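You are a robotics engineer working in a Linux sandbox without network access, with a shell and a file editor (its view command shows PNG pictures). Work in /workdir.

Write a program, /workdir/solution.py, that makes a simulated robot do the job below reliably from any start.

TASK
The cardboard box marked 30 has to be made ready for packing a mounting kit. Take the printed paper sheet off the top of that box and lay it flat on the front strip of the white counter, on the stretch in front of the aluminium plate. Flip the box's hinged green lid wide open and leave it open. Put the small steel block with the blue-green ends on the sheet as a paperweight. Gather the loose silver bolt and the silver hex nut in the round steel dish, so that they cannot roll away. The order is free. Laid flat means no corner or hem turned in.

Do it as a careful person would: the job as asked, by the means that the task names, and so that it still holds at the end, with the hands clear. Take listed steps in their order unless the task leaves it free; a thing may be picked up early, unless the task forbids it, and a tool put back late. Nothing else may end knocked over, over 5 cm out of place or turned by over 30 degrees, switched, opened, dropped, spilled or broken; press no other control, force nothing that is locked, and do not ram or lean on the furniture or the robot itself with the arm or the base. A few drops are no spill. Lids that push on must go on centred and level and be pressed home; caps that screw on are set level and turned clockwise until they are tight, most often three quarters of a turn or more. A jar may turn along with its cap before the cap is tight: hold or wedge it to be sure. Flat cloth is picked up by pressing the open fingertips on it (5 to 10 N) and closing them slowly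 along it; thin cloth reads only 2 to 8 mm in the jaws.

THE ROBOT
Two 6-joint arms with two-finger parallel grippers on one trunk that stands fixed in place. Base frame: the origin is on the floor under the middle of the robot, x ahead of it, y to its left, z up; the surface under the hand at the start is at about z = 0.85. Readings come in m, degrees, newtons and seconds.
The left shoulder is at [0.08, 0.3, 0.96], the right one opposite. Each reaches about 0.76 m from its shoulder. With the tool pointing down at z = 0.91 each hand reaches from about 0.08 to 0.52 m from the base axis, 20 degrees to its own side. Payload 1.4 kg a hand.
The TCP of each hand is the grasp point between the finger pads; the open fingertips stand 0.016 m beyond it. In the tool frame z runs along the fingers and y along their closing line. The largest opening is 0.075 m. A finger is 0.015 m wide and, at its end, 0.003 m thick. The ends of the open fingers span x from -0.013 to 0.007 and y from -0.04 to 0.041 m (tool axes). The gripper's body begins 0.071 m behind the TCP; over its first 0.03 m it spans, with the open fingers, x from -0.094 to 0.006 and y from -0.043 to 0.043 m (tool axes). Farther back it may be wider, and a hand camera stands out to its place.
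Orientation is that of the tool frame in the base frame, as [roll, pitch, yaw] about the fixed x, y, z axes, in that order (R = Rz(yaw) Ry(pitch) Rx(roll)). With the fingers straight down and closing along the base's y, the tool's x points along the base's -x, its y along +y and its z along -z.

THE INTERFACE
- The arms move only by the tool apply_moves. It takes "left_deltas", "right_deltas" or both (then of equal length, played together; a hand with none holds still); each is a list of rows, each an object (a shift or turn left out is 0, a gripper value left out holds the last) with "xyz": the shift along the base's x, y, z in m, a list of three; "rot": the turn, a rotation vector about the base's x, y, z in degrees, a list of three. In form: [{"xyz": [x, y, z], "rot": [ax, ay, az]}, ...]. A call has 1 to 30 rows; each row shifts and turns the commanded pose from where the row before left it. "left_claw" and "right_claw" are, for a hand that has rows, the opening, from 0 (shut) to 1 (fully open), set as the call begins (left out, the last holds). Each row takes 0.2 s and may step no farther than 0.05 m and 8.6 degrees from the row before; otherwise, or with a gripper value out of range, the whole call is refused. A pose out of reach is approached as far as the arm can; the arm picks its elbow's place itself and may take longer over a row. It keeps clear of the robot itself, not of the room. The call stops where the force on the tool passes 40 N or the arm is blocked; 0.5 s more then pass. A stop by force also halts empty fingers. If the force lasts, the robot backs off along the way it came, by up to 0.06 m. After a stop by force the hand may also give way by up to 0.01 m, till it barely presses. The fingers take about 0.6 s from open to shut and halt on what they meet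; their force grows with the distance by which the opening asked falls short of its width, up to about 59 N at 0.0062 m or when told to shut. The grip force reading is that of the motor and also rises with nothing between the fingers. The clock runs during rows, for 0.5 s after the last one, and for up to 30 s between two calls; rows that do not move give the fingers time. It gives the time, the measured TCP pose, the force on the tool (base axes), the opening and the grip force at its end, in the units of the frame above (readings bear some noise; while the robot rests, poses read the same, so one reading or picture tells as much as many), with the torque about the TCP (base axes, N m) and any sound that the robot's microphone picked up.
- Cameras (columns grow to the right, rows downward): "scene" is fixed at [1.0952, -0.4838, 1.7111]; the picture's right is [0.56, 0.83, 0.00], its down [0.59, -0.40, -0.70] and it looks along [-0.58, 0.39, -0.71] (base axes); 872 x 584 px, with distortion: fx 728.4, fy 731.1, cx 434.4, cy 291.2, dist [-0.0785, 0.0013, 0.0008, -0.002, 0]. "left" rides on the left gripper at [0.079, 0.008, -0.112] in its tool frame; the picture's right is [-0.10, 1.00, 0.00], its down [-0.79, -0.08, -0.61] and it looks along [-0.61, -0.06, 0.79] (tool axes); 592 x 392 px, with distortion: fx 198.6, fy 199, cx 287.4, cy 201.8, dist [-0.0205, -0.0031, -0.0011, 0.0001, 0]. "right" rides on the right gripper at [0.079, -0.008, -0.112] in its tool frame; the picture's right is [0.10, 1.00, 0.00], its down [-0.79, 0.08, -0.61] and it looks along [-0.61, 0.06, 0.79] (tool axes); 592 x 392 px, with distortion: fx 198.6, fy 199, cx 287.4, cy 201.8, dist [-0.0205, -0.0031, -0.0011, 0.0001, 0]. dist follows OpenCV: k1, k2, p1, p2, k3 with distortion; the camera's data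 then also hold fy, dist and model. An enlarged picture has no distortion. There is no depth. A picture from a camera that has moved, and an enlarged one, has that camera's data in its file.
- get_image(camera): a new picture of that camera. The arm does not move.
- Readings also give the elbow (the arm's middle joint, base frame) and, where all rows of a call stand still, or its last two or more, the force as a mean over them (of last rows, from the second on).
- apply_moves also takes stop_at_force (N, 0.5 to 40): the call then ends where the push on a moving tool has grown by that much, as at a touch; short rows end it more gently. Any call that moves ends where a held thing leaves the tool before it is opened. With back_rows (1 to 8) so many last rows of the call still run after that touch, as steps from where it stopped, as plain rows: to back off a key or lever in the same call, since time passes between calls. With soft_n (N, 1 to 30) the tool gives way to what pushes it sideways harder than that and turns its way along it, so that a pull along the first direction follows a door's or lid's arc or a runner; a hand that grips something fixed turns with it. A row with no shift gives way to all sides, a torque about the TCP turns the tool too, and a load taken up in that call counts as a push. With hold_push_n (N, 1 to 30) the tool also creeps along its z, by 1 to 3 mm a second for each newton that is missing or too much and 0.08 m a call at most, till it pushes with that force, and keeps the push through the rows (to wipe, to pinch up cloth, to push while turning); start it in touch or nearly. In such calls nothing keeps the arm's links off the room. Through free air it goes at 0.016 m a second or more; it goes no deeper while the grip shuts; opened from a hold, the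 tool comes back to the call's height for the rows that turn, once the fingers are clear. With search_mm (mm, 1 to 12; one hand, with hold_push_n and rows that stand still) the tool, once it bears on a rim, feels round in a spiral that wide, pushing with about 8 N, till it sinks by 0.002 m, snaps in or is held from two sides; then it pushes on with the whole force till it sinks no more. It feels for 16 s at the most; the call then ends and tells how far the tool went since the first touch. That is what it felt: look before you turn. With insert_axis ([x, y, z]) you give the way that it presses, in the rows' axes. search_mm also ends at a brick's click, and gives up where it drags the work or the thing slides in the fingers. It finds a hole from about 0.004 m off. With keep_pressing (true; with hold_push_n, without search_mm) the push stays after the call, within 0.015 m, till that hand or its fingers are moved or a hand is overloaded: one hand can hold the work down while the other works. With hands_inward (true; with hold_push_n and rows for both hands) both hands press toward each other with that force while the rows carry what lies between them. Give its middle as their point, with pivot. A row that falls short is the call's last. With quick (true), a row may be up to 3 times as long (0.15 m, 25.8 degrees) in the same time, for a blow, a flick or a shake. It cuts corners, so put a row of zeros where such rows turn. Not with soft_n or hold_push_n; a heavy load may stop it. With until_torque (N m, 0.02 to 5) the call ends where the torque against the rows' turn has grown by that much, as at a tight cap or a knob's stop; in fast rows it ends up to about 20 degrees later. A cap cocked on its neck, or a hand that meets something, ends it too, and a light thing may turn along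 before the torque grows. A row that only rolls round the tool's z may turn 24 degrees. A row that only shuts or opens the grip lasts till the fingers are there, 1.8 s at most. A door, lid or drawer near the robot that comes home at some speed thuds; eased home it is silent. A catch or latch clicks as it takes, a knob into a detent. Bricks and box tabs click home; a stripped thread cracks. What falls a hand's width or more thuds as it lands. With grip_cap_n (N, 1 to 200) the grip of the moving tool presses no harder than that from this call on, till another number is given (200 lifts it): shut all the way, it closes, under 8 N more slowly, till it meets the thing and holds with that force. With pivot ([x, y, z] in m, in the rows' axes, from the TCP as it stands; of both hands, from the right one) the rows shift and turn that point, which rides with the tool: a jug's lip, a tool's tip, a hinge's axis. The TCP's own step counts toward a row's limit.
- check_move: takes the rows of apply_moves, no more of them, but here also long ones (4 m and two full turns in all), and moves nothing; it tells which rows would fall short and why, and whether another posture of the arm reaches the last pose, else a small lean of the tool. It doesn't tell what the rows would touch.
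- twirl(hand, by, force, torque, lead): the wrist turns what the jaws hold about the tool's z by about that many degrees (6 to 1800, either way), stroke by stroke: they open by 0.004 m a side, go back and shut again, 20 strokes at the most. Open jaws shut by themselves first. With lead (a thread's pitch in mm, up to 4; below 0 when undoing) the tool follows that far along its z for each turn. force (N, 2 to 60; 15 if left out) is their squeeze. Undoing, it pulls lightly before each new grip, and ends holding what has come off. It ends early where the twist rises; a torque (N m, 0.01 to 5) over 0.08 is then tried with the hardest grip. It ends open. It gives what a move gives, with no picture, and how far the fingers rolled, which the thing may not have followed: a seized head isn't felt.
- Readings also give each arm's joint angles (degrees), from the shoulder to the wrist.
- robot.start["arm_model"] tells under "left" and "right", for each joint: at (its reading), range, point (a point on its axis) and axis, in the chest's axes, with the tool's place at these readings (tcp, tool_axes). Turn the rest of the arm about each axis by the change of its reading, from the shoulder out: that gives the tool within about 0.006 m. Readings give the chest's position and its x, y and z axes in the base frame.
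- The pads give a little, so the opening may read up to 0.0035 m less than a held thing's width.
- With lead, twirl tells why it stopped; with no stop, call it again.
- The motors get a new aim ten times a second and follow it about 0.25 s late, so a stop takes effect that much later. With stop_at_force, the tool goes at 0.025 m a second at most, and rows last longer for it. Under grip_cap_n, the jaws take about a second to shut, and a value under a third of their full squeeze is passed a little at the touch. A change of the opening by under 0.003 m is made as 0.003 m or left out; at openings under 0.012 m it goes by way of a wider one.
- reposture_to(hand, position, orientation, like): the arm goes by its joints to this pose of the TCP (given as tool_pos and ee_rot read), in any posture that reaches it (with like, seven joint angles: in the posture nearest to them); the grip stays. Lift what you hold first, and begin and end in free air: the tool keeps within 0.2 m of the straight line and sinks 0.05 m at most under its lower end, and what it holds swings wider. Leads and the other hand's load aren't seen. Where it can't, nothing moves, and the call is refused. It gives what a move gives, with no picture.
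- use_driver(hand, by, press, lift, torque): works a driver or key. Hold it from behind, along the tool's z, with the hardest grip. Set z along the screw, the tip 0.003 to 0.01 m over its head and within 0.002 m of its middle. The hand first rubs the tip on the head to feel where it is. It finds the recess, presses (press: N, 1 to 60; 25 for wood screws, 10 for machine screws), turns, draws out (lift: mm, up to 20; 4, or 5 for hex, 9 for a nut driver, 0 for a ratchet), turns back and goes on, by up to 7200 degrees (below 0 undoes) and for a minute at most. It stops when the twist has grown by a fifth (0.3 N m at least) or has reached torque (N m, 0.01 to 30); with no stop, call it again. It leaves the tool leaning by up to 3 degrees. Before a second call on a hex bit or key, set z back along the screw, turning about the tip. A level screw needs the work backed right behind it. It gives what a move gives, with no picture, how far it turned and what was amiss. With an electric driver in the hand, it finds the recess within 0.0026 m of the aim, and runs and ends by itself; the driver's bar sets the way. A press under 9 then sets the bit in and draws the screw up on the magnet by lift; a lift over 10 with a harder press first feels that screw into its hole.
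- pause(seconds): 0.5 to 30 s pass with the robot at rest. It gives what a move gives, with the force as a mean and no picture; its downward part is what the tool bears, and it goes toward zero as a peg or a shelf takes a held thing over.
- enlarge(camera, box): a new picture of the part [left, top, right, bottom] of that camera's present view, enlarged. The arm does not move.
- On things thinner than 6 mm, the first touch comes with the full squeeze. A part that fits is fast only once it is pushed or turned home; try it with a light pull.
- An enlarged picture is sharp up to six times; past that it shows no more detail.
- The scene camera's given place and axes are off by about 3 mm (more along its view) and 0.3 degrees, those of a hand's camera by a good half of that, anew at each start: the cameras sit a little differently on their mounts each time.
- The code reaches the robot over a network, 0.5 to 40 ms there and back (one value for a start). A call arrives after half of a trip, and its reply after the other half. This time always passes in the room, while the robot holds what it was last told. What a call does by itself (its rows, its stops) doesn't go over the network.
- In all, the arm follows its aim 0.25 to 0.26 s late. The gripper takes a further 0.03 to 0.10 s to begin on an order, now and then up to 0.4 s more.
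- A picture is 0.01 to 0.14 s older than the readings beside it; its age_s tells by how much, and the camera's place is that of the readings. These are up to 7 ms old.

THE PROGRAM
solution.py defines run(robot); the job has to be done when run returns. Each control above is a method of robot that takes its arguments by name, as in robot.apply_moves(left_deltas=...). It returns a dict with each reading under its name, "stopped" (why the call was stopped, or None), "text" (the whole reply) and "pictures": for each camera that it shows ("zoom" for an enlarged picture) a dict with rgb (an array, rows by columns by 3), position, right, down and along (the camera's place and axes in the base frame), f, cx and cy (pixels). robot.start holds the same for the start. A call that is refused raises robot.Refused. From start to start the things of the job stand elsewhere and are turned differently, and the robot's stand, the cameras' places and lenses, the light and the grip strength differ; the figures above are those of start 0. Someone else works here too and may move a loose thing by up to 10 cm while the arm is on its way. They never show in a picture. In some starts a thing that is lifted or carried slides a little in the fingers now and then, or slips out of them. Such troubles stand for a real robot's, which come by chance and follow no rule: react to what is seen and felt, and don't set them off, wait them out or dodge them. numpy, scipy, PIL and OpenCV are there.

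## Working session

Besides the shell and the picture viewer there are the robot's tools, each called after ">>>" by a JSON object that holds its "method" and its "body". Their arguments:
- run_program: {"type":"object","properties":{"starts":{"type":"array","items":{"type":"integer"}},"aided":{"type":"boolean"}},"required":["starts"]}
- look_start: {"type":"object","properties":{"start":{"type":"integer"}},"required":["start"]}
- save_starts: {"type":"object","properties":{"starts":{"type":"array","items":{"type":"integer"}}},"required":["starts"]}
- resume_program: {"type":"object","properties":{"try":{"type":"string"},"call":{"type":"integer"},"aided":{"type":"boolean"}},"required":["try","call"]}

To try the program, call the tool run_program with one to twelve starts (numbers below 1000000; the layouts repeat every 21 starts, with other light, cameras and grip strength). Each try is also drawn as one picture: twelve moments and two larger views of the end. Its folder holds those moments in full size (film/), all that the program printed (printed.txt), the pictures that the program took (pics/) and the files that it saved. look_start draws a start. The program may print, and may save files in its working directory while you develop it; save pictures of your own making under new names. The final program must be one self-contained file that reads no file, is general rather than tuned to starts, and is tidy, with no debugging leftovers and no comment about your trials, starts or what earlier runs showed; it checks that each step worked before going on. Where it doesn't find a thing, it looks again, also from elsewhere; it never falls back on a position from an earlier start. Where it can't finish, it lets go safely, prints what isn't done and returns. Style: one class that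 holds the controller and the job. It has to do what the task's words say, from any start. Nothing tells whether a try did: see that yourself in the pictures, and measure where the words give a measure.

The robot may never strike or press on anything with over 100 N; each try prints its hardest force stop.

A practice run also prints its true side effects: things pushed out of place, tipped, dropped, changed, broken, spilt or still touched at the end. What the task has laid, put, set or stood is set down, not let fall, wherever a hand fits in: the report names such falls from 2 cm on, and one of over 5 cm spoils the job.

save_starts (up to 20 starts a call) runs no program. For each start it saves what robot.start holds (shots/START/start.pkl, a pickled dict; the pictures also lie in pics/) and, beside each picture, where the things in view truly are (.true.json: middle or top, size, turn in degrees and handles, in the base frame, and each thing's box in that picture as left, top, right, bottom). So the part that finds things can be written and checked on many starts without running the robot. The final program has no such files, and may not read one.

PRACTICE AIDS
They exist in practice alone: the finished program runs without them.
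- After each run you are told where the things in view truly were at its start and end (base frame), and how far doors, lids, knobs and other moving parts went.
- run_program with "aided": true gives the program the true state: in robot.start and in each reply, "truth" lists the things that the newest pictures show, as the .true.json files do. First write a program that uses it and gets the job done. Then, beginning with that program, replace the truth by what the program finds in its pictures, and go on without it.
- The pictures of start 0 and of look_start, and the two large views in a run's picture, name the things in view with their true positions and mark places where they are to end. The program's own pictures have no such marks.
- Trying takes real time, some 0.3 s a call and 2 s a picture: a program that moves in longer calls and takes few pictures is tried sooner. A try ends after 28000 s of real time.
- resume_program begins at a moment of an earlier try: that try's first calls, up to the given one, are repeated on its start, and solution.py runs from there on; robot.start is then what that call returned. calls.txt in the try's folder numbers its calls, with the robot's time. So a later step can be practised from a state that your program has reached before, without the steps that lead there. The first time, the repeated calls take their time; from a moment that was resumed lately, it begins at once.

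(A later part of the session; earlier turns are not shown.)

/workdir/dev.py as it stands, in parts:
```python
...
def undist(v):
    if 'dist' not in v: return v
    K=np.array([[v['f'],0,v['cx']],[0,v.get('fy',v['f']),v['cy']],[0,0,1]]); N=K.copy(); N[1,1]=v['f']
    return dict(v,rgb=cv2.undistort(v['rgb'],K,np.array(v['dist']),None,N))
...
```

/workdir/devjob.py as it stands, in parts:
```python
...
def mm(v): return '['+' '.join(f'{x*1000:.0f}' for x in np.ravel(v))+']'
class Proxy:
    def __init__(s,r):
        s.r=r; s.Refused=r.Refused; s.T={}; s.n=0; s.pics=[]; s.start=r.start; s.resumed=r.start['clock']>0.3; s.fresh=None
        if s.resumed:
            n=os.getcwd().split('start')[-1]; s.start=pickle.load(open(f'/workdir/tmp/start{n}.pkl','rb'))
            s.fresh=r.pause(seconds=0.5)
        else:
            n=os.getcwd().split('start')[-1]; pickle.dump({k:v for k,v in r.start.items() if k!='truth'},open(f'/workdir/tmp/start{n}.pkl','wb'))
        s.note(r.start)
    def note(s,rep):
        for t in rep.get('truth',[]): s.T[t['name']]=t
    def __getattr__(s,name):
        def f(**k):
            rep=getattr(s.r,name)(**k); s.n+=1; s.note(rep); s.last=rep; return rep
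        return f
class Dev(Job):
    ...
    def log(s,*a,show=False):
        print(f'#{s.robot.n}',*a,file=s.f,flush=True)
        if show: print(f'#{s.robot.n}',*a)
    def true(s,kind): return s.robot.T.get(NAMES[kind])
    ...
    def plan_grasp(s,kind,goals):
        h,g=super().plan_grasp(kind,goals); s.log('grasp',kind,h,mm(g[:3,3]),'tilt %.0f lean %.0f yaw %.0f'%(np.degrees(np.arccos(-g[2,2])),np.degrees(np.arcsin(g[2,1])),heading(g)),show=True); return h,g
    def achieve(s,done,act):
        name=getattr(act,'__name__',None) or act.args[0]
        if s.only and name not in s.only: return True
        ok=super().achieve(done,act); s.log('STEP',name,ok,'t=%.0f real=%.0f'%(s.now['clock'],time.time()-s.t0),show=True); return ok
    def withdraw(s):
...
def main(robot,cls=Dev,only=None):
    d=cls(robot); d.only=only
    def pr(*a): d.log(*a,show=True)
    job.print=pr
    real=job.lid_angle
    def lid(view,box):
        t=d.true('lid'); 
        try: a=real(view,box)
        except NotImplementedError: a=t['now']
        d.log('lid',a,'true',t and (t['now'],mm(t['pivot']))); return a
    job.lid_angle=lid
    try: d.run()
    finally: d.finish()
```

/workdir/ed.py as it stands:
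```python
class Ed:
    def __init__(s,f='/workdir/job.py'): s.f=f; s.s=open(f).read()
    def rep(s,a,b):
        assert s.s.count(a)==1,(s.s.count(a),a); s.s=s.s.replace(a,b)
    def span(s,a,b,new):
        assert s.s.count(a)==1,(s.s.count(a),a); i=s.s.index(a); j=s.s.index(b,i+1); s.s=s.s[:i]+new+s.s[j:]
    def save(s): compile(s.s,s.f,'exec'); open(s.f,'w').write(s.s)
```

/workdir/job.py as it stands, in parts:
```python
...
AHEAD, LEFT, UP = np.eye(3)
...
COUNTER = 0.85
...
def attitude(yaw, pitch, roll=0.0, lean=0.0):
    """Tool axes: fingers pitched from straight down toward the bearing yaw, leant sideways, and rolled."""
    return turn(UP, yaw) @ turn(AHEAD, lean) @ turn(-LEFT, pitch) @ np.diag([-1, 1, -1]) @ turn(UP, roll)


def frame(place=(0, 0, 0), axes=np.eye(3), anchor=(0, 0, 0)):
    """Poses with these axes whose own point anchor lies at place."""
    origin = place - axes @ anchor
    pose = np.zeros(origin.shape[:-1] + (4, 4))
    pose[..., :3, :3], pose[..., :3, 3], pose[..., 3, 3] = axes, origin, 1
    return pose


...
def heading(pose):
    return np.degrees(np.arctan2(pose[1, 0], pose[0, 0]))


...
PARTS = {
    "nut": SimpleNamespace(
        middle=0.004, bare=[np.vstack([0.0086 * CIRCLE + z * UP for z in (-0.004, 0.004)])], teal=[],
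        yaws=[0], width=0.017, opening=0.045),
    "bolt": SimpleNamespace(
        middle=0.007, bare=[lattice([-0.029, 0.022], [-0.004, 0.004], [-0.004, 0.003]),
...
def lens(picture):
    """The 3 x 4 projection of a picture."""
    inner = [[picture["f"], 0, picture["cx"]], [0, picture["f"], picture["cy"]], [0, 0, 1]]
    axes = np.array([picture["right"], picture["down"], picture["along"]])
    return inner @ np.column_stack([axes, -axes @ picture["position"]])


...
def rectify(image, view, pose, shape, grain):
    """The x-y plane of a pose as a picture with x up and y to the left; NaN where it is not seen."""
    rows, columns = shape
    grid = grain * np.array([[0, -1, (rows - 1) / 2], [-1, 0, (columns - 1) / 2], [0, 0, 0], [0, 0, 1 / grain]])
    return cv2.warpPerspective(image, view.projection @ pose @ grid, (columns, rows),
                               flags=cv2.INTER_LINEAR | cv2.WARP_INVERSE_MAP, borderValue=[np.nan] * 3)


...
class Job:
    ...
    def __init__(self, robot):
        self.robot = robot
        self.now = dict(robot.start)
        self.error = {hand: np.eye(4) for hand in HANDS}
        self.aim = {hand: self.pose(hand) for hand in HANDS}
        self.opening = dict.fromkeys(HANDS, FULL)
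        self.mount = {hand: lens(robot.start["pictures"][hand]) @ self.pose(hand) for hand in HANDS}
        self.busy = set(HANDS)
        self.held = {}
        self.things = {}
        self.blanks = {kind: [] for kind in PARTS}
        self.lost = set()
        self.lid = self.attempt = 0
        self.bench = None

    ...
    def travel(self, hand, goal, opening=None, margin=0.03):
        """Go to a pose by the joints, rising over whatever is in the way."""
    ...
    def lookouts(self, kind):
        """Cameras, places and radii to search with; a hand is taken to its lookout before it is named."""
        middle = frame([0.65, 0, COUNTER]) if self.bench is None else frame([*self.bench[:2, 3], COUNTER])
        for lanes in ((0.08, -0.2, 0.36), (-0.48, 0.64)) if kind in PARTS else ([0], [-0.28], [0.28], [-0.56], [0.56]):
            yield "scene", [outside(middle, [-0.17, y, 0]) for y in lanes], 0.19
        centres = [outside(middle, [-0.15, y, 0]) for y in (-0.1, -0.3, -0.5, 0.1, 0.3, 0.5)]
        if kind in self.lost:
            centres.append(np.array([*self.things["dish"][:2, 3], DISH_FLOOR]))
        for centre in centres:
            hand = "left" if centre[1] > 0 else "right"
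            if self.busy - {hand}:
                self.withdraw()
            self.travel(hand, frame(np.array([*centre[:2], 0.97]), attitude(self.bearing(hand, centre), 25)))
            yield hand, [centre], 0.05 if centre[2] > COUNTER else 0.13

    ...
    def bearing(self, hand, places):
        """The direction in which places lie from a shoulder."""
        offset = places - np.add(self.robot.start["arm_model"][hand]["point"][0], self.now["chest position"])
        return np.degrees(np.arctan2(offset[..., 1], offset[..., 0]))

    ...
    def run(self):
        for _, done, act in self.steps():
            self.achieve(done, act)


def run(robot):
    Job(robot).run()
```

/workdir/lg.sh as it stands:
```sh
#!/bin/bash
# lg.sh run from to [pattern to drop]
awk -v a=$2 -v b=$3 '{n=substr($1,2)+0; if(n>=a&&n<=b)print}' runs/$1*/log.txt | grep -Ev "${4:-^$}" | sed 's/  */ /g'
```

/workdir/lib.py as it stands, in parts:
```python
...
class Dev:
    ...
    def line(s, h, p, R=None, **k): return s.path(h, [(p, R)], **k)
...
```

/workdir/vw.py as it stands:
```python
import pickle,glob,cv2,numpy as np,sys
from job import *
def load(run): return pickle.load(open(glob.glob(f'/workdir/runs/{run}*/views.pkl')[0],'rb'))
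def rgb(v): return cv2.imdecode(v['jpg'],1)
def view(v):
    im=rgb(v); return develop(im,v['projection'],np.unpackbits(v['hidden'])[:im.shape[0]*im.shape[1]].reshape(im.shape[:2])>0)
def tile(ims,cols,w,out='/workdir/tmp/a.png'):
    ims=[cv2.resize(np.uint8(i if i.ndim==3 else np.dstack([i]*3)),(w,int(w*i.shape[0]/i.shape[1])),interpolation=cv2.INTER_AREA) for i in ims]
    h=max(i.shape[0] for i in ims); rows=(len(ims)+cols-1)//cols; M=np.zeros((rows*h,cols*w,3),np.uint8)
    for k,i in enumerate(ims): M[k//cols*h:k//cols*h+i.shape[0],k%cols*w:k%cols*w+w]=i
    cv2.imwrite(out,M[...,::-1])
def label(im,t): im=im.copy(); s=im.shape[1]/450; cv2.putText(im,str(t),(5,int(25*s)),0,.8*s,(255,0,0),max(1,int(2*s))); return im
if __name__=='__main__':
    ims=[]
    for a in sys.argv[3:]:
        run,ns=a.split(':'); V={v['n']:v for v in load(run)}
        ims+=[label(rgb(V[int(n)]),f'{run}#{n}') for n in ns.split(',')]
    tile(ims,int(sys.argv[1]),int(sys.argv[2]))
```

>>> {"method": "run_program", "body": {"starts": [8,10,6,5], "aided": true}}

```text
start 8: the program ran to its end; ended at 1245 s after 714 calls; force stops 0; side effects: none; picture: runs/023_start8/film.png
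truly, at the start (base frame, m): printed paper sheet middle [0.695, -0.105, 0.918], its own corners [[0.641, -0.022, 0.918], [0.642, -0.187, 0.92], [0.749, -0.187, 0.918], [0.748, -0.022, 0.919]], 100% lying open; counter front strip top [0.455, -0.08, 0.85], turned -90.0 degrees; white cardboard box lid middle [0.691, -0.105, 0.916], turned to -0.0 degrees (shut 0.0, open 165.0); small sample block middle [0.52, 0.132, 0.859], turned -116.0 degrees; bolt middle [0.585, -0.433, 0.859], turned 29.0 degrees; parts dish top [0.42, -0.46, 0.864], turned 45.0 degrees; nut middle [0.494, -0.178, 0.854], turned -44.0 degrees; steel parts dish middle [0.42, -0.46, 0.871], turned 45.0 degrees; dark laptop menu key middle [0.712, 0.316, 0.868], slid to -0.0 (shut 0.0, open 0.002); dark laptop alt key middle [0.713, 0.298, 0.868], slid to -0.0 (shut 0.0, open 0.002); dark laptop fn key middle [0.712, 0.334, 0.868], slid to -0.0 (shut 0.0, open 0.002); dark laptop ctrl key middle [0.711, 0.354, 0.868], slid to -0.0 (shut 0.0, open 0.002); dark laptop network plug middle [0.705, 0.394, 0.86], turned 2.0 degrees; dark laptop space key middle [0.715, 0.238, 0.868], slid to -0.0 (shut 0.0, open 0.002); dark laptop Z key middle [0.731, 0.317, 0.868], slid to -0.0 (shut 0.0, open 0.002); dark laptop X key middle [0.732, 0.299, 0.868], slid to -0.0 (shut 0.0, open 0.002)
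truly, at the end (base frame, m): printed paper sheet middle [0.695, -0.105, 0.918], its own corners [[0.641, -0.022, 0.918], [0.642, -0.187, 0.92], [0.749, -0.187, 0.918], [0.748, -0.022, 0.919]], 100% lying open; counter front strip top [0.455, -0.08, 0.85], turned -90.0 degrees; white cardboard box lid middle [0.691, -0.105, 0.916], turned to -0.0 degrees (shut 0.0, open 165.0); small sample block middle [0.52, 0.132, 0.859], turned -116.0 degrees; bolt middle [0.585, -0.433, 0.859], turned 29.0 degrees; parts dish top [0.42, -0.46, 0.864], turned 45.0 degrees; nut middle [0.494, -0.178, 0.854], turned -44.0 degrees; tester power switch middle [0.621, 0.63, 0.898], turned to 12.0 degrees (shut -12.0, open 12.0); test selector dial middle [0.62, 0.69, 0.902], turned to -40.0 degrees (shut -40.0, open 40.0); steel parts dish middle [0.42, -0.46, 0.871], turned 45.0 degrees; dark laptop network plug middle [0.705, 0.394, 0.86], turned 2.0 degrees; dark laptop ctrl key middle [0.711, 0.354, 0.868], slid to -0.0 (shut 0.0, open 0.002); dark laptop fn key middle [0.712, 0.334, 0.868], slid to -0.0 (shut 0.0, open 0.002); dark laptop shift key middle [0.73, 0.346, 0.868], slid to -0.0 (shut 0.0, open 0.002); dark laptop menu key middle [0.712, 0.316, 0.868], slid to -0.0 (shut 0.0, open 0.002); test button middle [0.601, 0.755, 0.9], slid to -0.0 (shut 0.0, open 0.003)
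truly, parts that move: white cardboard box lid turns from 0 (shut) to 165 (open) degrees: -0 at the start, -0 to -0 on the way, -0 at the end; dark laptop menu key slides from 0 (shut) to 2 (open) mm: -0 at the start, -0 to -0 on the way, -0 at the end; dark laptop alt key slides from 0 (shut) to 2 (open) mm: -0 at the start, -0 to -0 on the way, -0 at the end; dark laptop fn key slides from 0 (shut) to 2 (open) mm: -0 at the start, -0 to -0 on the way, -0 at the end; dark laptop ctrl key slides from 0 (shut) to 2 (open) mm: -0 at the start, -0 to -0 on the way, -0 at the end; dark laptop space key slides from 0 (shut) to 2 (open) mm: -0 at the start, -0 to -0 on the way, -0 at the end; dark laptop Z key slides from 0 (shut) to 2 (open) mm: -0 at the start, -0 to -0 on the way, -0 at the end; dark laptop X key slides from 0 (shut) to 2 (open) mm: -0 at the start, -0 to -0 on the way, -0 at the end
#37 Starting a step afresh: the box is nowhere to be seen.
#72 Starting a step afresh: the box is nowhere to be seen.
#107 Starting a step afresh: the box is nowhere to be seen.
#142 Starting a step afresh: the box is nowhere to be seen.
#142 STEP bolt False t=263 real=625
#177 Starting a step afresh: the box is nowhere to be seen.
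#212 Starting a step afresh: the box is nowhere to be seen.
#248 Starting a step afresh: the box is nowhere to be seen.
#284 Starting a step afresh: the box is nowhere to be seen.
#284 STEP nut False t=508 real=1180
#319 Starting a step afresh: the box is nowhere to be seen.
#355 Starting a step afresh: the box is nowhere to be seen.
#391 Starting a step afresh: the box is nowhere to be seen.
#427 Starting a step afresh: the box is nowhere to be seen.
#427 STEP lay_sheet False t=758 real=1664
#463 Starting a step afresh: the box is nowhere to be seen.
#499 Starting a step afresh: the box is nowhere to be seen.
#534 Starting a step afresh: the box is nowhere to be seen.
#570 Starting a step afresh: the box is nowhere to be seen.
#570 STEP open_lid False t=1006 real=2170
#606 Starting a step afresh: the box is nowhere to be seen.
#642 Starting a step afresh: the box is nowhere to be seen.
#678 Starting a step afresh: the box is nowhere to be seen.
#714 Starting a step afresh: the box is nowhere to be seen.
#714 STEP weight_sheet False t=1243 real=2600

start 10: the program ran to its end; ended at 1258 s after 739 calls; force stops 0; side effects: none; picture: runs/023_start10/film.png
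truly, at the start (base frame, m): printed paper sheet middle [0.695, 0.145, 0.918], its own corners [[0.641, 0.228, 0.918], [0.642, 0.063, 0.92], [0.749, 0.063, 0.918], [0.748, 0.228, 0.919]], 100% lying open; counter front strip top [0.455, 0.17, 0.85], turned -90.0 degrees; white cardboard box lid middle [0.691, 0.145, 0.916], turned to -0.0 degrees (shut 0.0, open 165.0); small sample block middle [0.531, 0.505, 0.859], turned -89.0 degrees; bolt middle [0.59, -0.051, 0.859], turned -47.0 degrees; parts dish top [0.407, -0.05, 0.864], turned -70.0 degrees; nut middle [0.497, 0.126, 0.854], turned -106.0 degrees; steel parts dish middle [0.407, -0.05, 0.871], turned -70.0 degrees; grey laptop network plug middle [0.645, -0.427, 0.862], turned 1.0 degrees; grey laptop ctrl key middle [0.672, -0.462, 0.873], slid to -0.0 (shut 0.0, open 0.002); dark laptop right key middle [0.721, 0.338, 0.868], slid to -0.0 (shut 0.0, open 0.002); dark laptop down key middle [0.72, 0.356, 0.868], slid to -0.0 (shut 0.0, open 0.002); grey laptop fn key middle [0.672, -0.482, 0.873], slid to -0.0 (shut 0.0, open 0.002); dark laptop up key middle [0.72, 0.374, 0.868], slid to -0.0 (shut 0.0, open 0.002); demo flyer middle [0.435, -0.63, 0.85], its own corners [[0.35, -0.727, 0.85], [0.498, -0.742, 0.85], [0.52, -0.533, 0.85], [0.372, -0.518, 0.85]], 100% lying open; dark laptop left key middle [0.719, 0.392, 0.868], slid to -0.0 (shut 0.0, open 0.002)
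truly, at the end (base frame, m): printed paper sheet middle [0.695, 0.145, 0.918], its own corners [[0.641, 0.228, 0.918], [0.642, 0.063, 0.92], [0.749, 0.063, 0.918], [0.748, 0.228, 0.919]], 100% lying open; counter front strip top [0.455, 0.17, 0.85], turned -90.0 degrees; white cardboard box lid middle [0.691, 0.145, 0.916], turned to -0.0 degrees (shut 0.0, open 165.0); small sample block middle [0.531, 0.505, 0.859], turned -89.0 degrees; bolt middle [0.59, -0.051, 0.859], turned -47.0 degrees; parts dish top [0.407, -0.05, 0.864], turned -70.0 degrees; nut middle [0.497, 0.126, 0.854], turned -106.0 degrees; dark laptop space key middle [0.715, 0.488, 0.868], slid to -0.0 (shut 0.0, open 0.002); dark laptop alt key middle [0.713, 0.548, 0.868], slid to -0.0 (shut 0.0, open 0.002); dark laptop menu key middle [0.712, 0.566, 0.868], slid to -0.0 (shut 0.0, open 0.002); dark laptop alt key middle [0.718, 0.427, 0.868], slid to -0.0 (shut 0.0, open 0.002); dark laptop fn key middle [0.712, 0.584, 0.868], slid to -0.0 (shut 0.0, open 0.002); dark laptop B key middle [0.734, 0.495, 0.868], slid to -0.0 (shut 0.0, open 0.002); dark laptop V key middle [0.733, 0.513, 0.868], slid to -0.0 (shut 0.0, open 0.002); dark laptop ctrl key middle [0.718, 0.41, 0.868], slid to -0.0 (shut 0.0, open 0.002); dark laptop N key middle [0.734, 0.477, 0.868], slid to -0.0 (shut 0.0, open 0.002)
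truly, parts that move: white cardboard box lid turns from 0 (shut) to 165 (open) degrees: -0 at the start, -0 to -0 on the way, -0 at the end; grey laptop ctrl key slides from 0 (shut) to 2 (open) mm: -0 at the start, -0 to -0 on the way, -0 at the end; dark laptop right key slides from 0 (shut) to 2 (open) mm: -0 at the start, -0 to -0 on the way, -0 at the end; dark laptop down key slides from 0 (shut) to 2 (open) mm: -0 at the start, -0 to -0 on the way, -0 at the end; grey laptop fn key slides from 0 (shut) to 2 (open) mm: -0 at the start, -0 to -0 on the way, -0 at the end; dark laptop up key slides from 0 (shut) to 2 (open) mm: -0 at the start, -0 to -0 on the way, -0 at the end; dark laptop left key slides from 0 (shut) to 2 (open) mm: -0 at the start, -0 to -0 on the way, -0 at the end; grey laptop shift key slides from 0 (shut) to 2 (open) mm: -0 at the start, -0 to -0 on the way, -0 at the end
#38 Starting a step afresh: the box is nowhere to be seen.
#75 Starting a step afresh: the box is nowhere to be seen.
#112 Starting a step afresh: the box is nowhere to be seen.
#150 Starting a step afresh: the box is nowhere to be seen.
#150 STEP bolt False t=271 real=665
#187 Starting a step afresh: the box is nowhere to be seen.
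#223 Starting a step afresh: the box is nowhere to be seen.
#260 Starting a step afresh: the box is nowhere to be seen.
#297 Starting a step afresh: the box is nowhere to be seen.
#297 STEP nut False t=519 real=1231
#333 Starting a step afresh: the box is nowhere to be seen.
#371 Starting a step afresh: the box is nowhere to be seen.
#409 Starting a step afresh: the box is nowhere to be seen.
#446 Starting a step afresh: the box is nowhere to be seen.
#446 STEP lay_sheet False t=771 real=1736
#483 Starting a step afresh: the box is nowhere to be seen.
#519 Starting a step afresh: the box is nowhere to be seen.
#554 Starting a step afresh: the box is nowhere to be seen.
#591 Starting a step afresh: the box is nowhere to be seen.
#591 STEP open_lid False t=1018 real=2236
#628 Starting a step afresh: the box is nowhere to be seen.
#664 Starting a step afresh: the box is nowhere to be seen.
#701 Starting a step afresh: the box is nowhere to be seen.
#739 Starting a step afresh: the box is nowhere to be seen.
#739 STEP weight_sheet False t=1257 real=2680

start 6: the program ran to its end; ended at 289 s after 223 calls; force stops 0; side effects: none; picture: runs/023_start6/film.png
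truly, at the start (base frame, m): printed paper sheet middle [0.645, 0.045, 0.918], its own corners [[0.591, 0.128, 0.918], [0.592, -0.037, 0.92], [0.699, -0.037, 0.918], [0.698, 0.128, 0.919]], 100% lying open; counter front strip top [0.405, 0.07, 0.85], turned -90.0 degrees; white cardboard box lid middle [0.641, 0.045, 0.916], turned to -0.0 degrees (shut 0.0, open 165.0); small sample block middle [0.467, 0.219, 0.859], turned -86.0 degrees; bolt middle [0.513, -0.278, 0.859], turned -9.0 degrees; parts dish top [0.337, -0.105, 0.864], turned 166.0 degrees; nut middle [0.539, -0.147, 0.854], turned 93.0 degrees; steel parts dish middle [0.337, -0.105, 0.871], turned 166.0 degrees; dark laptop ctrl key middle [0.668, 0.31, 0.868], slid to -0.0 (shut 0.0, open 0.002); dark laptop left key middle [0.669, 0.292, 0.868], slid to -0.0 (shut 0.0, open 0.002); dark laptop alt key middle [0.668, 0.327, 0.868], slid to -0.0 (shut 0.0, open 0.002); dark laptop up key middle [0.67, 0.274, 0.868], slid to -0.0 (shut 0.0, open 0.002); dark laptop down key middle [0.67, 0.256, 0.868], slid to -0.0 (shut 0.0, open 0.002); dark laptop right key middle [0.671, 0.238, 0.868], slid to -0.0 (shut 0.0, open 0.002); dark laptop space key middle [0.665, 0.388, 0.868], slid to -0.0 (shut 0.0, open 0.002); dark laptop slash key middle [0.687, 0.306, 0.868], slid to -0.0 (shut 0.0, open 0.002)
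truly, at the end (base frame, m): printed paper sheet middle [0.445, 0.075, 0.851], its own corners [[0.377, 0.147, 0.854], [0.407, -0.015, 0.857], [0.512, 0.003, 0.85], [0.483, 0.166, 0.851]], 100% lying open; counter front strip top [0.405, 0.07, 0.85], turned -90.0 degrees; white cardboard box lid middle [0.766, 0.047, 0.942], turned to 157.0 degrees (shut 0.0, open 165.0); small sample block middle [0.437, 0.086, 0.86], turned -105.0 degrees; bolt middle [0.333, -0.108, 0.873], turned 20.0 degrees; parts dish top [0.337, -0.105, 0.864], turned 166.0 degrees; nut middle [0.356, -0.126, 0.868], turned 81.0 degrees; steel parts dish middle [0.337, -0.105, 0.871], turned 166.0 degrees; grey laptop network plug middle [0.595, -0.527, 0.862], turned 1.0 degrees; dark laptop space key middle [0.665, 0.388, 0.868], slid to -0.0 (shut 0.0, open 0.002); demo flyer middle [0.385, -0.73, 0.85], its own corners [[0.3, -0.827, 0.85], [0.448, -0.842, 0.85], [0.47, -0.633, 0.85], [0.322, -0.618, 0.85]], 100% lying open; dark laptop alt key middle [0.668, 0.327, 0.868], slid to -0.0 (shut 0.0, open 0.002); dark laptop ctrl key middle [0.668, 0.31, 0.868], slid to -0.0 (shut 0.0, open 0.002); suction tool middle [0.67, -0.192, 1.026], turned 87.0 degrees; dark laptop left key middle [0.669, 0.292, 0.868], slid to -0.0 (shut 0.0, open 0.002); dark laptop alt key middle [0.663, 0.448, 0.868], slid to -0.0 (shut 0.0, open 0.002)
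truly, parts that move: white cardboard box lid turns from 0 (shut) to 165 (open) degrees: -0 at the start, -0 to 157 on the way, 157 at the end; dark laptop ctrl key slides from 0 (shut) to 2 (open) mm: -0 at the start, -0 to -0 on the way, -0 at the end; dark laptop left key slides from 0 (shut) to 2 (open) mm: -0 at the start, -0 to -0 on the way, -0 at the end; dark laptop alt key slides from 0 (shut) to 2 (open) mm: -0 at the start, -0 to -0 on the way, -0 at the end; dark laptop up key slides from 0 (shut) to 2 (open) mm: -0 at the start, -0 to -0 on the way, -0 at the end; dark laptop down key slides from 0 (shut) to 2 (open) mm: -0 at the start, -0 to -0 on the way, -0 at the end; dark laptop right key slides from 0 (shut) to 2 (open) mm: -0 at the start, -0 to -0 on the way, -0 at the end; dark laptop space key slides from 0 (shut) to 2 (open) mm: -0 at the start, -0 to -0 on the way, -0 at the end
#12 grasp bolt right [503 -280 867] tilt 10 lean 0 yaw 170
#43 STEP bolt True t=58 real=132
#48 grasp nut right [526 -149 867] tilt 20 lean 0 yaw 180
#87 STEP nut True t=107 real=230
#161 STEP lay_sheet True t=191 real=541
#185 STEP open_lid True t=243 real=652
#187 grasp block left [455 220 866] tilt 0 lean 0 yaw 92
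#223 STEP weight_sheet True t=288 real=762

start 5: the program ran to its end; ended at 1214 s after 652 calls; force stops 0; side effects: none; picture: runs/023_start5/film.png
truly, at the start (base frame, m): printed paper sheet middle [0.695, 0.195, 0.918], its own corners [[0.641, 0.278, 0.918], [0.642, 0.113, 0.92], [0.749, 0.113, 0.918], [0.748, 0.278, 0.919]], 100% lying open; counter front strip top [0.455, 0.22, 0.85], turned -90.0 degrees; white cardboard box lid middle [0.691, 0.195, 0.916], turned to -0.0 degrees (shut 0.0, open 165.0); small sample block middle [0.386, 0.466, 0.859], turned -134.0 degrees; bolt middle [0.551, -0.058, 0.859], turned -2.0 degrees; parts dish top [0.409, -0.15, 0.864], turned -153.0 degrees; nut middle [0.416, 0.101, 0.854], turned 49.0 degrees; steel parts dish middle [0.409, -0.15, 0.871], turned -153.0 degrees; grey laptop network plug middle [0.645, -0.377, 0.862], turned 1.0 degrees; demo flyer middle [0.435, -0.58, 0.85], its own corners [[0.35, -0.677, 0.85], [0.498, -0.692, 0.85], [0.52, -0.483, 0.85], [0.372, -0.468, 0.85]], 100% lying open; grey laptop ctrl key middle [0.672, -0.412, 0.873], slid to -0.0 (shut 0.0, open 0.002); grey laptop fn key middle [0.672, -0.432, 0.873], slid to -0.0 (shut 0.0, open 0.002); white cardboard box middle [0.696, 0.195, 0.886], turned -90.0 degrees; grey laptop menu key middle [0.673, -0.45, 0.873], slid to -0.0 (shut 0.0, open 0.002); right top drawer middle [0.539, -0.52, 0.708], slid to 0.0 (shut 0.0, open 0.42); grey laptop shift key middle [0.69, -0.421, 0.873], slid to -0.0 (shut 0.0, open 0.002)
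truly, at the end (base frame, m): printed paper sheet middle [0.695, 0.195, 0.918], its own corners [[0.641, 0.278, 0.918], [0.642, 0.113, 0.92], [0.749, 0.113, 0.918], [0.748, 0.278, 0.919]], 100% lying open; counter front strip top [0.455, 0.22, 0.85], turned -90.0 degrees; white cardboard box lid middle [0.691, 0.195, 0.916], turned to -0.0 degrees (shut 0.0, open 165.0); small sample block middle [0.386, 0.466, 0.859], turned -134.0 degrees; bolt middle [0.551, -0.058, 0.859], turned -2.0 degrees; parts dish top [0.409, -0.15, 0.864], turned -153.0 degrees; nut middle [0.416, 0.101, 0.854], turned 49.0 degrees; dark laptop alt key middle [0.718, 0.477, 0.868], slid to -0.0 (shut 0.0, open 0.002); dark laptop space key middle [0.715, 0.538, 0.868], slid to -0.0 (shut 0.0, open 0.002); dark laptop ctrl key middle [0.718, 0.46, 0.868], slid to -0.0 (shut 0.0, open 0.002); dark laptop left key middle [0.719, 0.442, 0.868], slid to -0.0 (shut 0.0, open 0.002); dark laptop up key middle [0.72, 0.424, 0.868], slid to -0.0 (shut 0.0, open 0.002); dark laptop M key middle [0.735, 0.51, 0.868], slid to -0.0 (shut 0.0, open 0.002); dark laptop comma key middle [0.736, 0.492, 0.868], slid to -0.0 (shut 0.0, open 0.002); dark laptop N key middle [0.734, 0.527, 0.868], slid to -0.0 (shut 0.0, open 0.002); dark laptop alt key middle [0.713, 0.598, 0.868], slid to -0.0 (shut 0.0, open 0.002)
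truly, parts that move: white cardboard box lid turns from 0 (shut) to 165 (open) degrees: -0 at the start, -0 to -0 on the way, -0 at the end; grey laptop ctrl key slides from 0 (shut) to 2 (open) mm: -0 at the start, -0 to -0 on the way, -0 at the end; grey laptop fn key slides from 0 (shut) to 2 (open) mm: -0 at the start, -0 to -0 on the way, -0 at the end; grey laptop menu key slides from 0 (shut) to 2 (open) mm: -0 at the start, -0 to -0 on the way, -0 at the end; right top drawer slides from 0 (shut) to 420 (open) mm: 0 at the start, 0 to 0 on the way, 0 at the end; grey laptop shift key slides from 0 (shut) to 2 (open) mm: -0 at the start, -0 to -0 on the way, -0 at the end; grey laptop alt key slides from 0 (shut) to 2 (open) mm: -0 at the start, -0 to -0 on the way, -0 at the end; grey laptop Z key slides from 0 (shut) to 2 (open) mm: -0 at the start, -0 to -0 on the way, -0 at the end
#35 Starting a step afresh: the box is nowhere to be seen.
#68 Starting a step afresh: the box is nowhere to be seen.
#100 Starting a step afresh: the box is nowhere to be seen.
#133 Starting a step afresh: the box is nowhere to be seen.
#133 STEP bolt False t=260 real=607
#165 Starting a step afresh: the box is nowhere to be seen.
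#197 Starting a step afresh: the box is nowhere to be seen.
#229 Starting a step afresh: the box is nowhere to be seen.
#261 Starting a step afresh: the box is nowhere to be seen.
#261 STEP nut False t=496 real=1132
#292 Starting a step afresh: the box is nowhere to be seen.
#323 Starting a step afresh: the box is nowhere to be seen.
#356 Starting a step afresh: the box is nowhere to be seen.
#389 Starting a step afresh: the box is nowhere to be seen.
#389 STEP lay_sheet False t=738 real=1580
#422 Starting a step afresh: the box is nowhere to be seen.
#455 Starting a step afresh: the box is nowhere to be seen.
#489 Starting a step afresh: the box is nowhere to be seen.
#522 Starting a step afresh: the box is nowhere to be seen.
#522 STEP open_lid False t=982 real=2068
#556 Starting a step afresh: the box is nowhere to be seen.
#587 Starting a step afresh: the box is nowhere to be seen.
#620 Starting a step afresh: the box is nowhere to be seen.
#652 Starting a step afresh: the box is nowhere to be seen.
#652 STEP weight_sheet False t=1212 real=2485
```

```bash
cd /workdir
python - <<'E'
from ed import Ed
e=Ed()
e.span('''        middle = frame([0.65, 0, COUNTER]) if self.bench''','''        if kind in self.lost:''','''        middle = np.array([*(self.bench[:2, 3] if self.bench is not None else (0.65, 0)), COUNTER])
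        middle -= {"box": 0, "sheet": 0.13}.get(kind, 0.17) * AHEAD
        for lanes in ((0.08, -0.2, 0.36), (-0.48, 0.64)) if kind in PARTS else ([0], [-0.28], [0.28], [-0.56], [0.56]):
            yield "scene", [middle + y * LEFT for y in lanes], 0.19
        centres = [middle + y * LEFT for y in (-0.1, -0.3, -0.5, 0.1, 0.3, 0.5)]
''')
e.rep('''            self.travel(hand, frame(np.array([*centre[:2], 0.97]), attitude(self.bearing(hand, centre), 25)))
''','''            self.travel(hand, frame(np.array([min(centre[0], 0.5), centre[1], 0.98]), attitude(self.bearing(hand, centre), 30)))
''')
e.save()
e=Ed('devjob.py')
e.rep("    def pr(*a): d.log(*a,show=True)\n","""    cnt=[0]
    def pr(*a):
        d.log(*a,show=True); cnt[0]+=1
        if cnt[0]>=LIMIT or time.time()-d.t0>1500: raise Abort()
""")
e.rep("    try: d.run()\n","    try: d.run()\n    except Abort: print('dev abort')\n")
e.rep("class Proxy:","LIMIT=4\nclass Abort(Exception): pass\nclass Proxy:")
e.rep("np.degrees(np.arcsin(g[2,1])),heading(g)),show=True)","np.degrees(np.arcsin(g[2,1])),heading(g)))")
e.rep("time.time()-s.t0),show=True)","time.time()-s.t0),show=not ok)")
e.save()
E
./lg.sh 023_start6 88 223 "withdraw|travel|touch|slide_sheet|settle" | sed 's/ rot.*op/ op/; s/ F \[.*//' | cut -c1-140
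```

```text
#88 glimpse scene sheet 0.19 0.89 [635 46 918] 0; 0.39 [616 79 851] -1 | true ('[645 45 918]', None)
#89 glimpse scene sheet 0.015 0.86 [636 46 918] 0; 0.07 [648 33 851] -120 | true ('[645 45 918]', None)
#90 glimpse scene block 0.19 0.57 [455 221 850] 92 | true ('[467 219 859]', -86.0)
#91 glimpse scene block 0.19 | true ('[467 219 859]', -86.0)
#92 glimpse scene block 0.19 0.54 [455 219 850] 92 | true ('[467 219 859]', -86.0)
#93 glimpse scene block 0.015 0.74 [455 220 850] 92 | true ('[467 219 859]', -86.0)
#94 glimpse scene block 0.015 0.75 [455 220 850] 92 | true ('[467 219 859]', -86.0)
#97 align left 0.74 dz [-8] [0.5 2.9 0. ] box [645 37] -0.1 | true ('[646 45]', 0.0) -0.0
#98 overhang [-2] yaw -0.1 ('[645 45 918]', 1.0) [646 45 886]
#116 overhang [9] yaw 7.5 ('[634 49 918]', 1.0) [646 45 886]
#132 overhang [25] yaw 8.0 ('[618 49 918]', 1.0) [645 46 886]
#147 overhang [35] yaw 10.1 ('[609 50 918]', 1.0) [645 46 886]
#148 lay_sheet l aim [519 33 920] at 521.2 31.1 927.2 op 75.0
#149 grip l aim [519 33 920] at 521.2 31.1 927.3 op 36.0
#150 align left 0.59 dz [-7] [2.6 4. 0.1] box [639 38] -1.4 | true ('[645 46]', 0.0) -0.0
#153 lay_sheet l aim [552 39 912] at 550.6 38.7 916.6 op 36.0
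#154 grip l aim [552 39 912] at 551.3 38.2 917.9 op 1.6
#155 lay_sheet l aim [444 39 911] at 445.7 37.3 909.9 op 1.6
#157 lay_sheet l aim [397 57 888] at 395.7 58.2 884.0 op 22.4
#158 lay_sheet l aim [352 57 888] at 355.5 55.5 886.7 op 22.4
#161 glimpse scene sheet 0.03 0.83 [434 75 851] 11; 0.51 [466 43 918] 11 | true ('[445 75 851]', None)
#161 STEP lay_sheet True t=191 real=541
#163 see_lid l aim [528 44 972] at 527.3 40.8 979.2 op 0.0
#164 align left 0.80 dz [-9] [0.7 2.6 0. ] box [643 40] 0.2 | true ('[645 46]', 0.0) -0.0
#165 lid 0 true (-0.0, '[701 46 918]')
#166 catch_lid l aim [533 43 922] at 536.1 42.1 928.2 op 0.0
#167 align left 0.76 dz [-9] [1. 2.7 0. ] box [637 39] 0.3 | true ('[645 46]', 0.0) -0.0
#172 catch_lid l aim [611 43 1001] at 608.1 39.8 1002.5 op 0.0
#173 catch_lid l aim [535 42 1005] at 538.2 40.9 1004.5 op 0.0
#174 see_lid l aim [526 41 972] at 525.7 43.6 974.7 op 0.0
#175 align left 0.73 dz [-8] [1. 3.7 0. ] box [650 35] 1.0 | true ('[656 44]', 1.0) 47.1
#176 lid 48 true (47.1, '[712 45 918]')
#179 sweep_lid l aim [727 74 943] at 726.3 72.8 951.5 op 0.0
#180 sweep_lid l aim [602 57 988] at 603.5 56.1 983.6 op 0.0
#181 see_lid l aim [540 36 972] at 541.3 33.6 968.3 op 0.0
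#182 align left 0.73 dz [-11] [1.2 3.6 0. ] box [650 36] 1.1 | true ('[656 44]', 1.0) 157.0
#183 lid 165 true (157.0, '[712 45 918]')
#185 STEP open_lid True t=243 real=652
#186 glimpse scene sheet 0.03 0.83 [434 75 851] 11; 0.51 [466 44 918] 11 | true ('[445 75 851]', None)
#187 glimpse scene block 0.03 0.75 [455 220 850] 92 | true ('[467 219 859]', -86.0)
#187 grasp block left [455 220 866] tilt 0 lean 0 yaw 92
#189 pick l aim [455 220 907] at 456.6 218.7 913.0 op 75.0
#190 glimpse left block 0.04 0.84 [470 210 850] 92; 0.24 [469 254 850] 88 | true ('[467 219 859]', -86.0)
#191 pick l aim [470 210 907] at 470.2 209.8 910.2 op 75.0
#192 glimpse left block 0.04 0.86 [468 211 850] 92; 0.25 [468 170 850] 88 | true ('[467 219 859]', -86.0)
#193 pick l aim [468 211 874] at 470.2 209.5 879.7 op 75.0
#199 glimpse left block 0.04 0.85 [468 212 850] 92; 0.23 [466 171 850] 84 | true ('[467 219 859]', -86.0)
#200 grip l aim [468 211 852] at 474.2 209.3 865.5 op 56.8
#207 grip l aim [475 210 873] at 473.5 209.5 870.5 op 46.2
#208 pick l aim [475 210 913] at 472.6 209.4 902.4 op 46.2
#210 set_down l aim [434 75 887] at 433.7 73.7 890.0 op 46.2
#218 grip l aim [434 75 859] at 435.0 73.7 871.7 op 58.2
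#219 set_down l aim [434 75 909] at 434.0 75.0 903.1 op 58.2
#222 glimpse scene sheet 0.03 0.61 [434 75 851] 10; 0.41 [465 44 918] 11 | true ('[445 75 851]', None)
#223 glimpse scene block 0.03 0.62 [429 84 855] 76 | true ('[437 86 860]', -105.0)
#223 STEP weight_sheet True t=288 real=762
```

View /workdir/runs/023_start6/film.png

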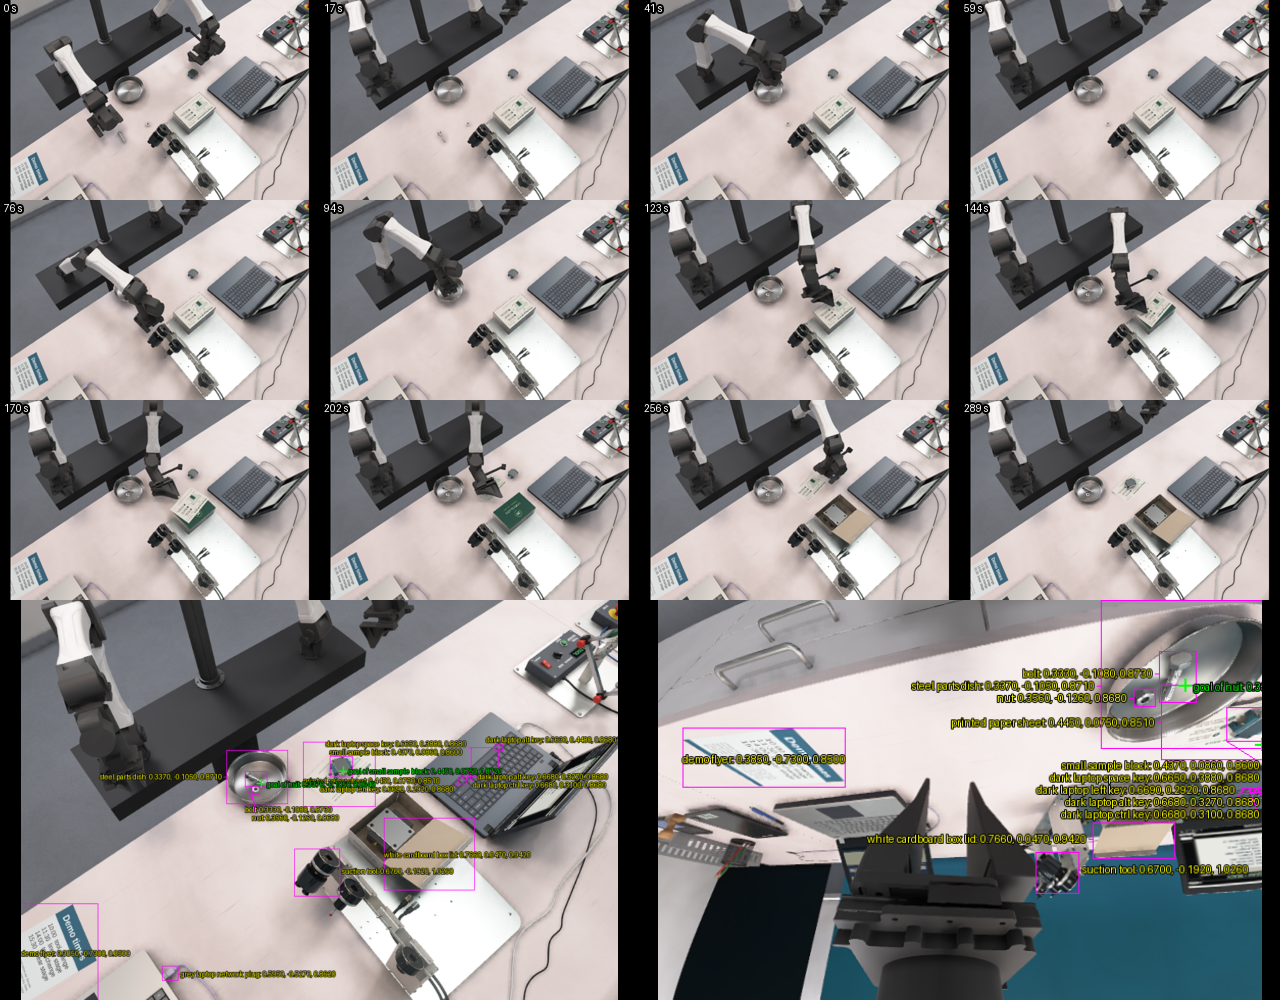

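```bash
cd /workdir && python - <<'E'
import json,glob,collections
seen={}
for f in sorted(glob.glob('shots/*/**/*.true.json',recursive=True)+glob.glob('start0/**/*.json',recursive=True)):
    d=json.load(open(f))
    L=d if isinstance(d,list) else d.get('things',[])
    for t in L:
        if any(w in t['name'] for w in ('strip','plate','counter','goal')): seen.setdefault(t['name'],(f,t))
for k,v in seen.items(): print(k,v)
from vw import *
V=load('023_start6'); v=[v for v in V if v['n']==88][0]
print(v['truth'].keys())
import pickle
st=pickle.load(open('shots/6/start.pkl','rb')); import dev
p=dev.undist(st['pictures']['scene']); w=SimpleNamespace(projection=lens(p))
im=rectify(np.float32(p['rgb']),w,frame([.6,0,.853]),(400,500),.002); im=np.uint8(np.nan_to_num(im))
for y in (-.2,-.1,0,.1,.2): c=int(249.5-y/.002); cv2.line(im,(c,380),(c,400),(255,0,0)); cv2.putText(im,str(y),(c-12,378),0,.4,(255,0,0))
for x in (.3,.4,.5,.6): r=int(199.5-(x-.6)/.002); cv2.line(im,(0,r),(20,r),(255,0,0)); cv2.putText(im,str(x),(22,r),0,.4,(255,0,0))
tile([im],1,800)
E
```

```text
counter front strip ('shots/0/pics/000_left.true.json', {'name': 'counter front strip', 'top': [0.405, 0.07, 0.85], 'size': [1.12, 0.25], 'yaw': -90.0})
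dict_keys(['nut', 'bolt', 'block', 'dish', 'sheet', 'box', 'lid'])
```

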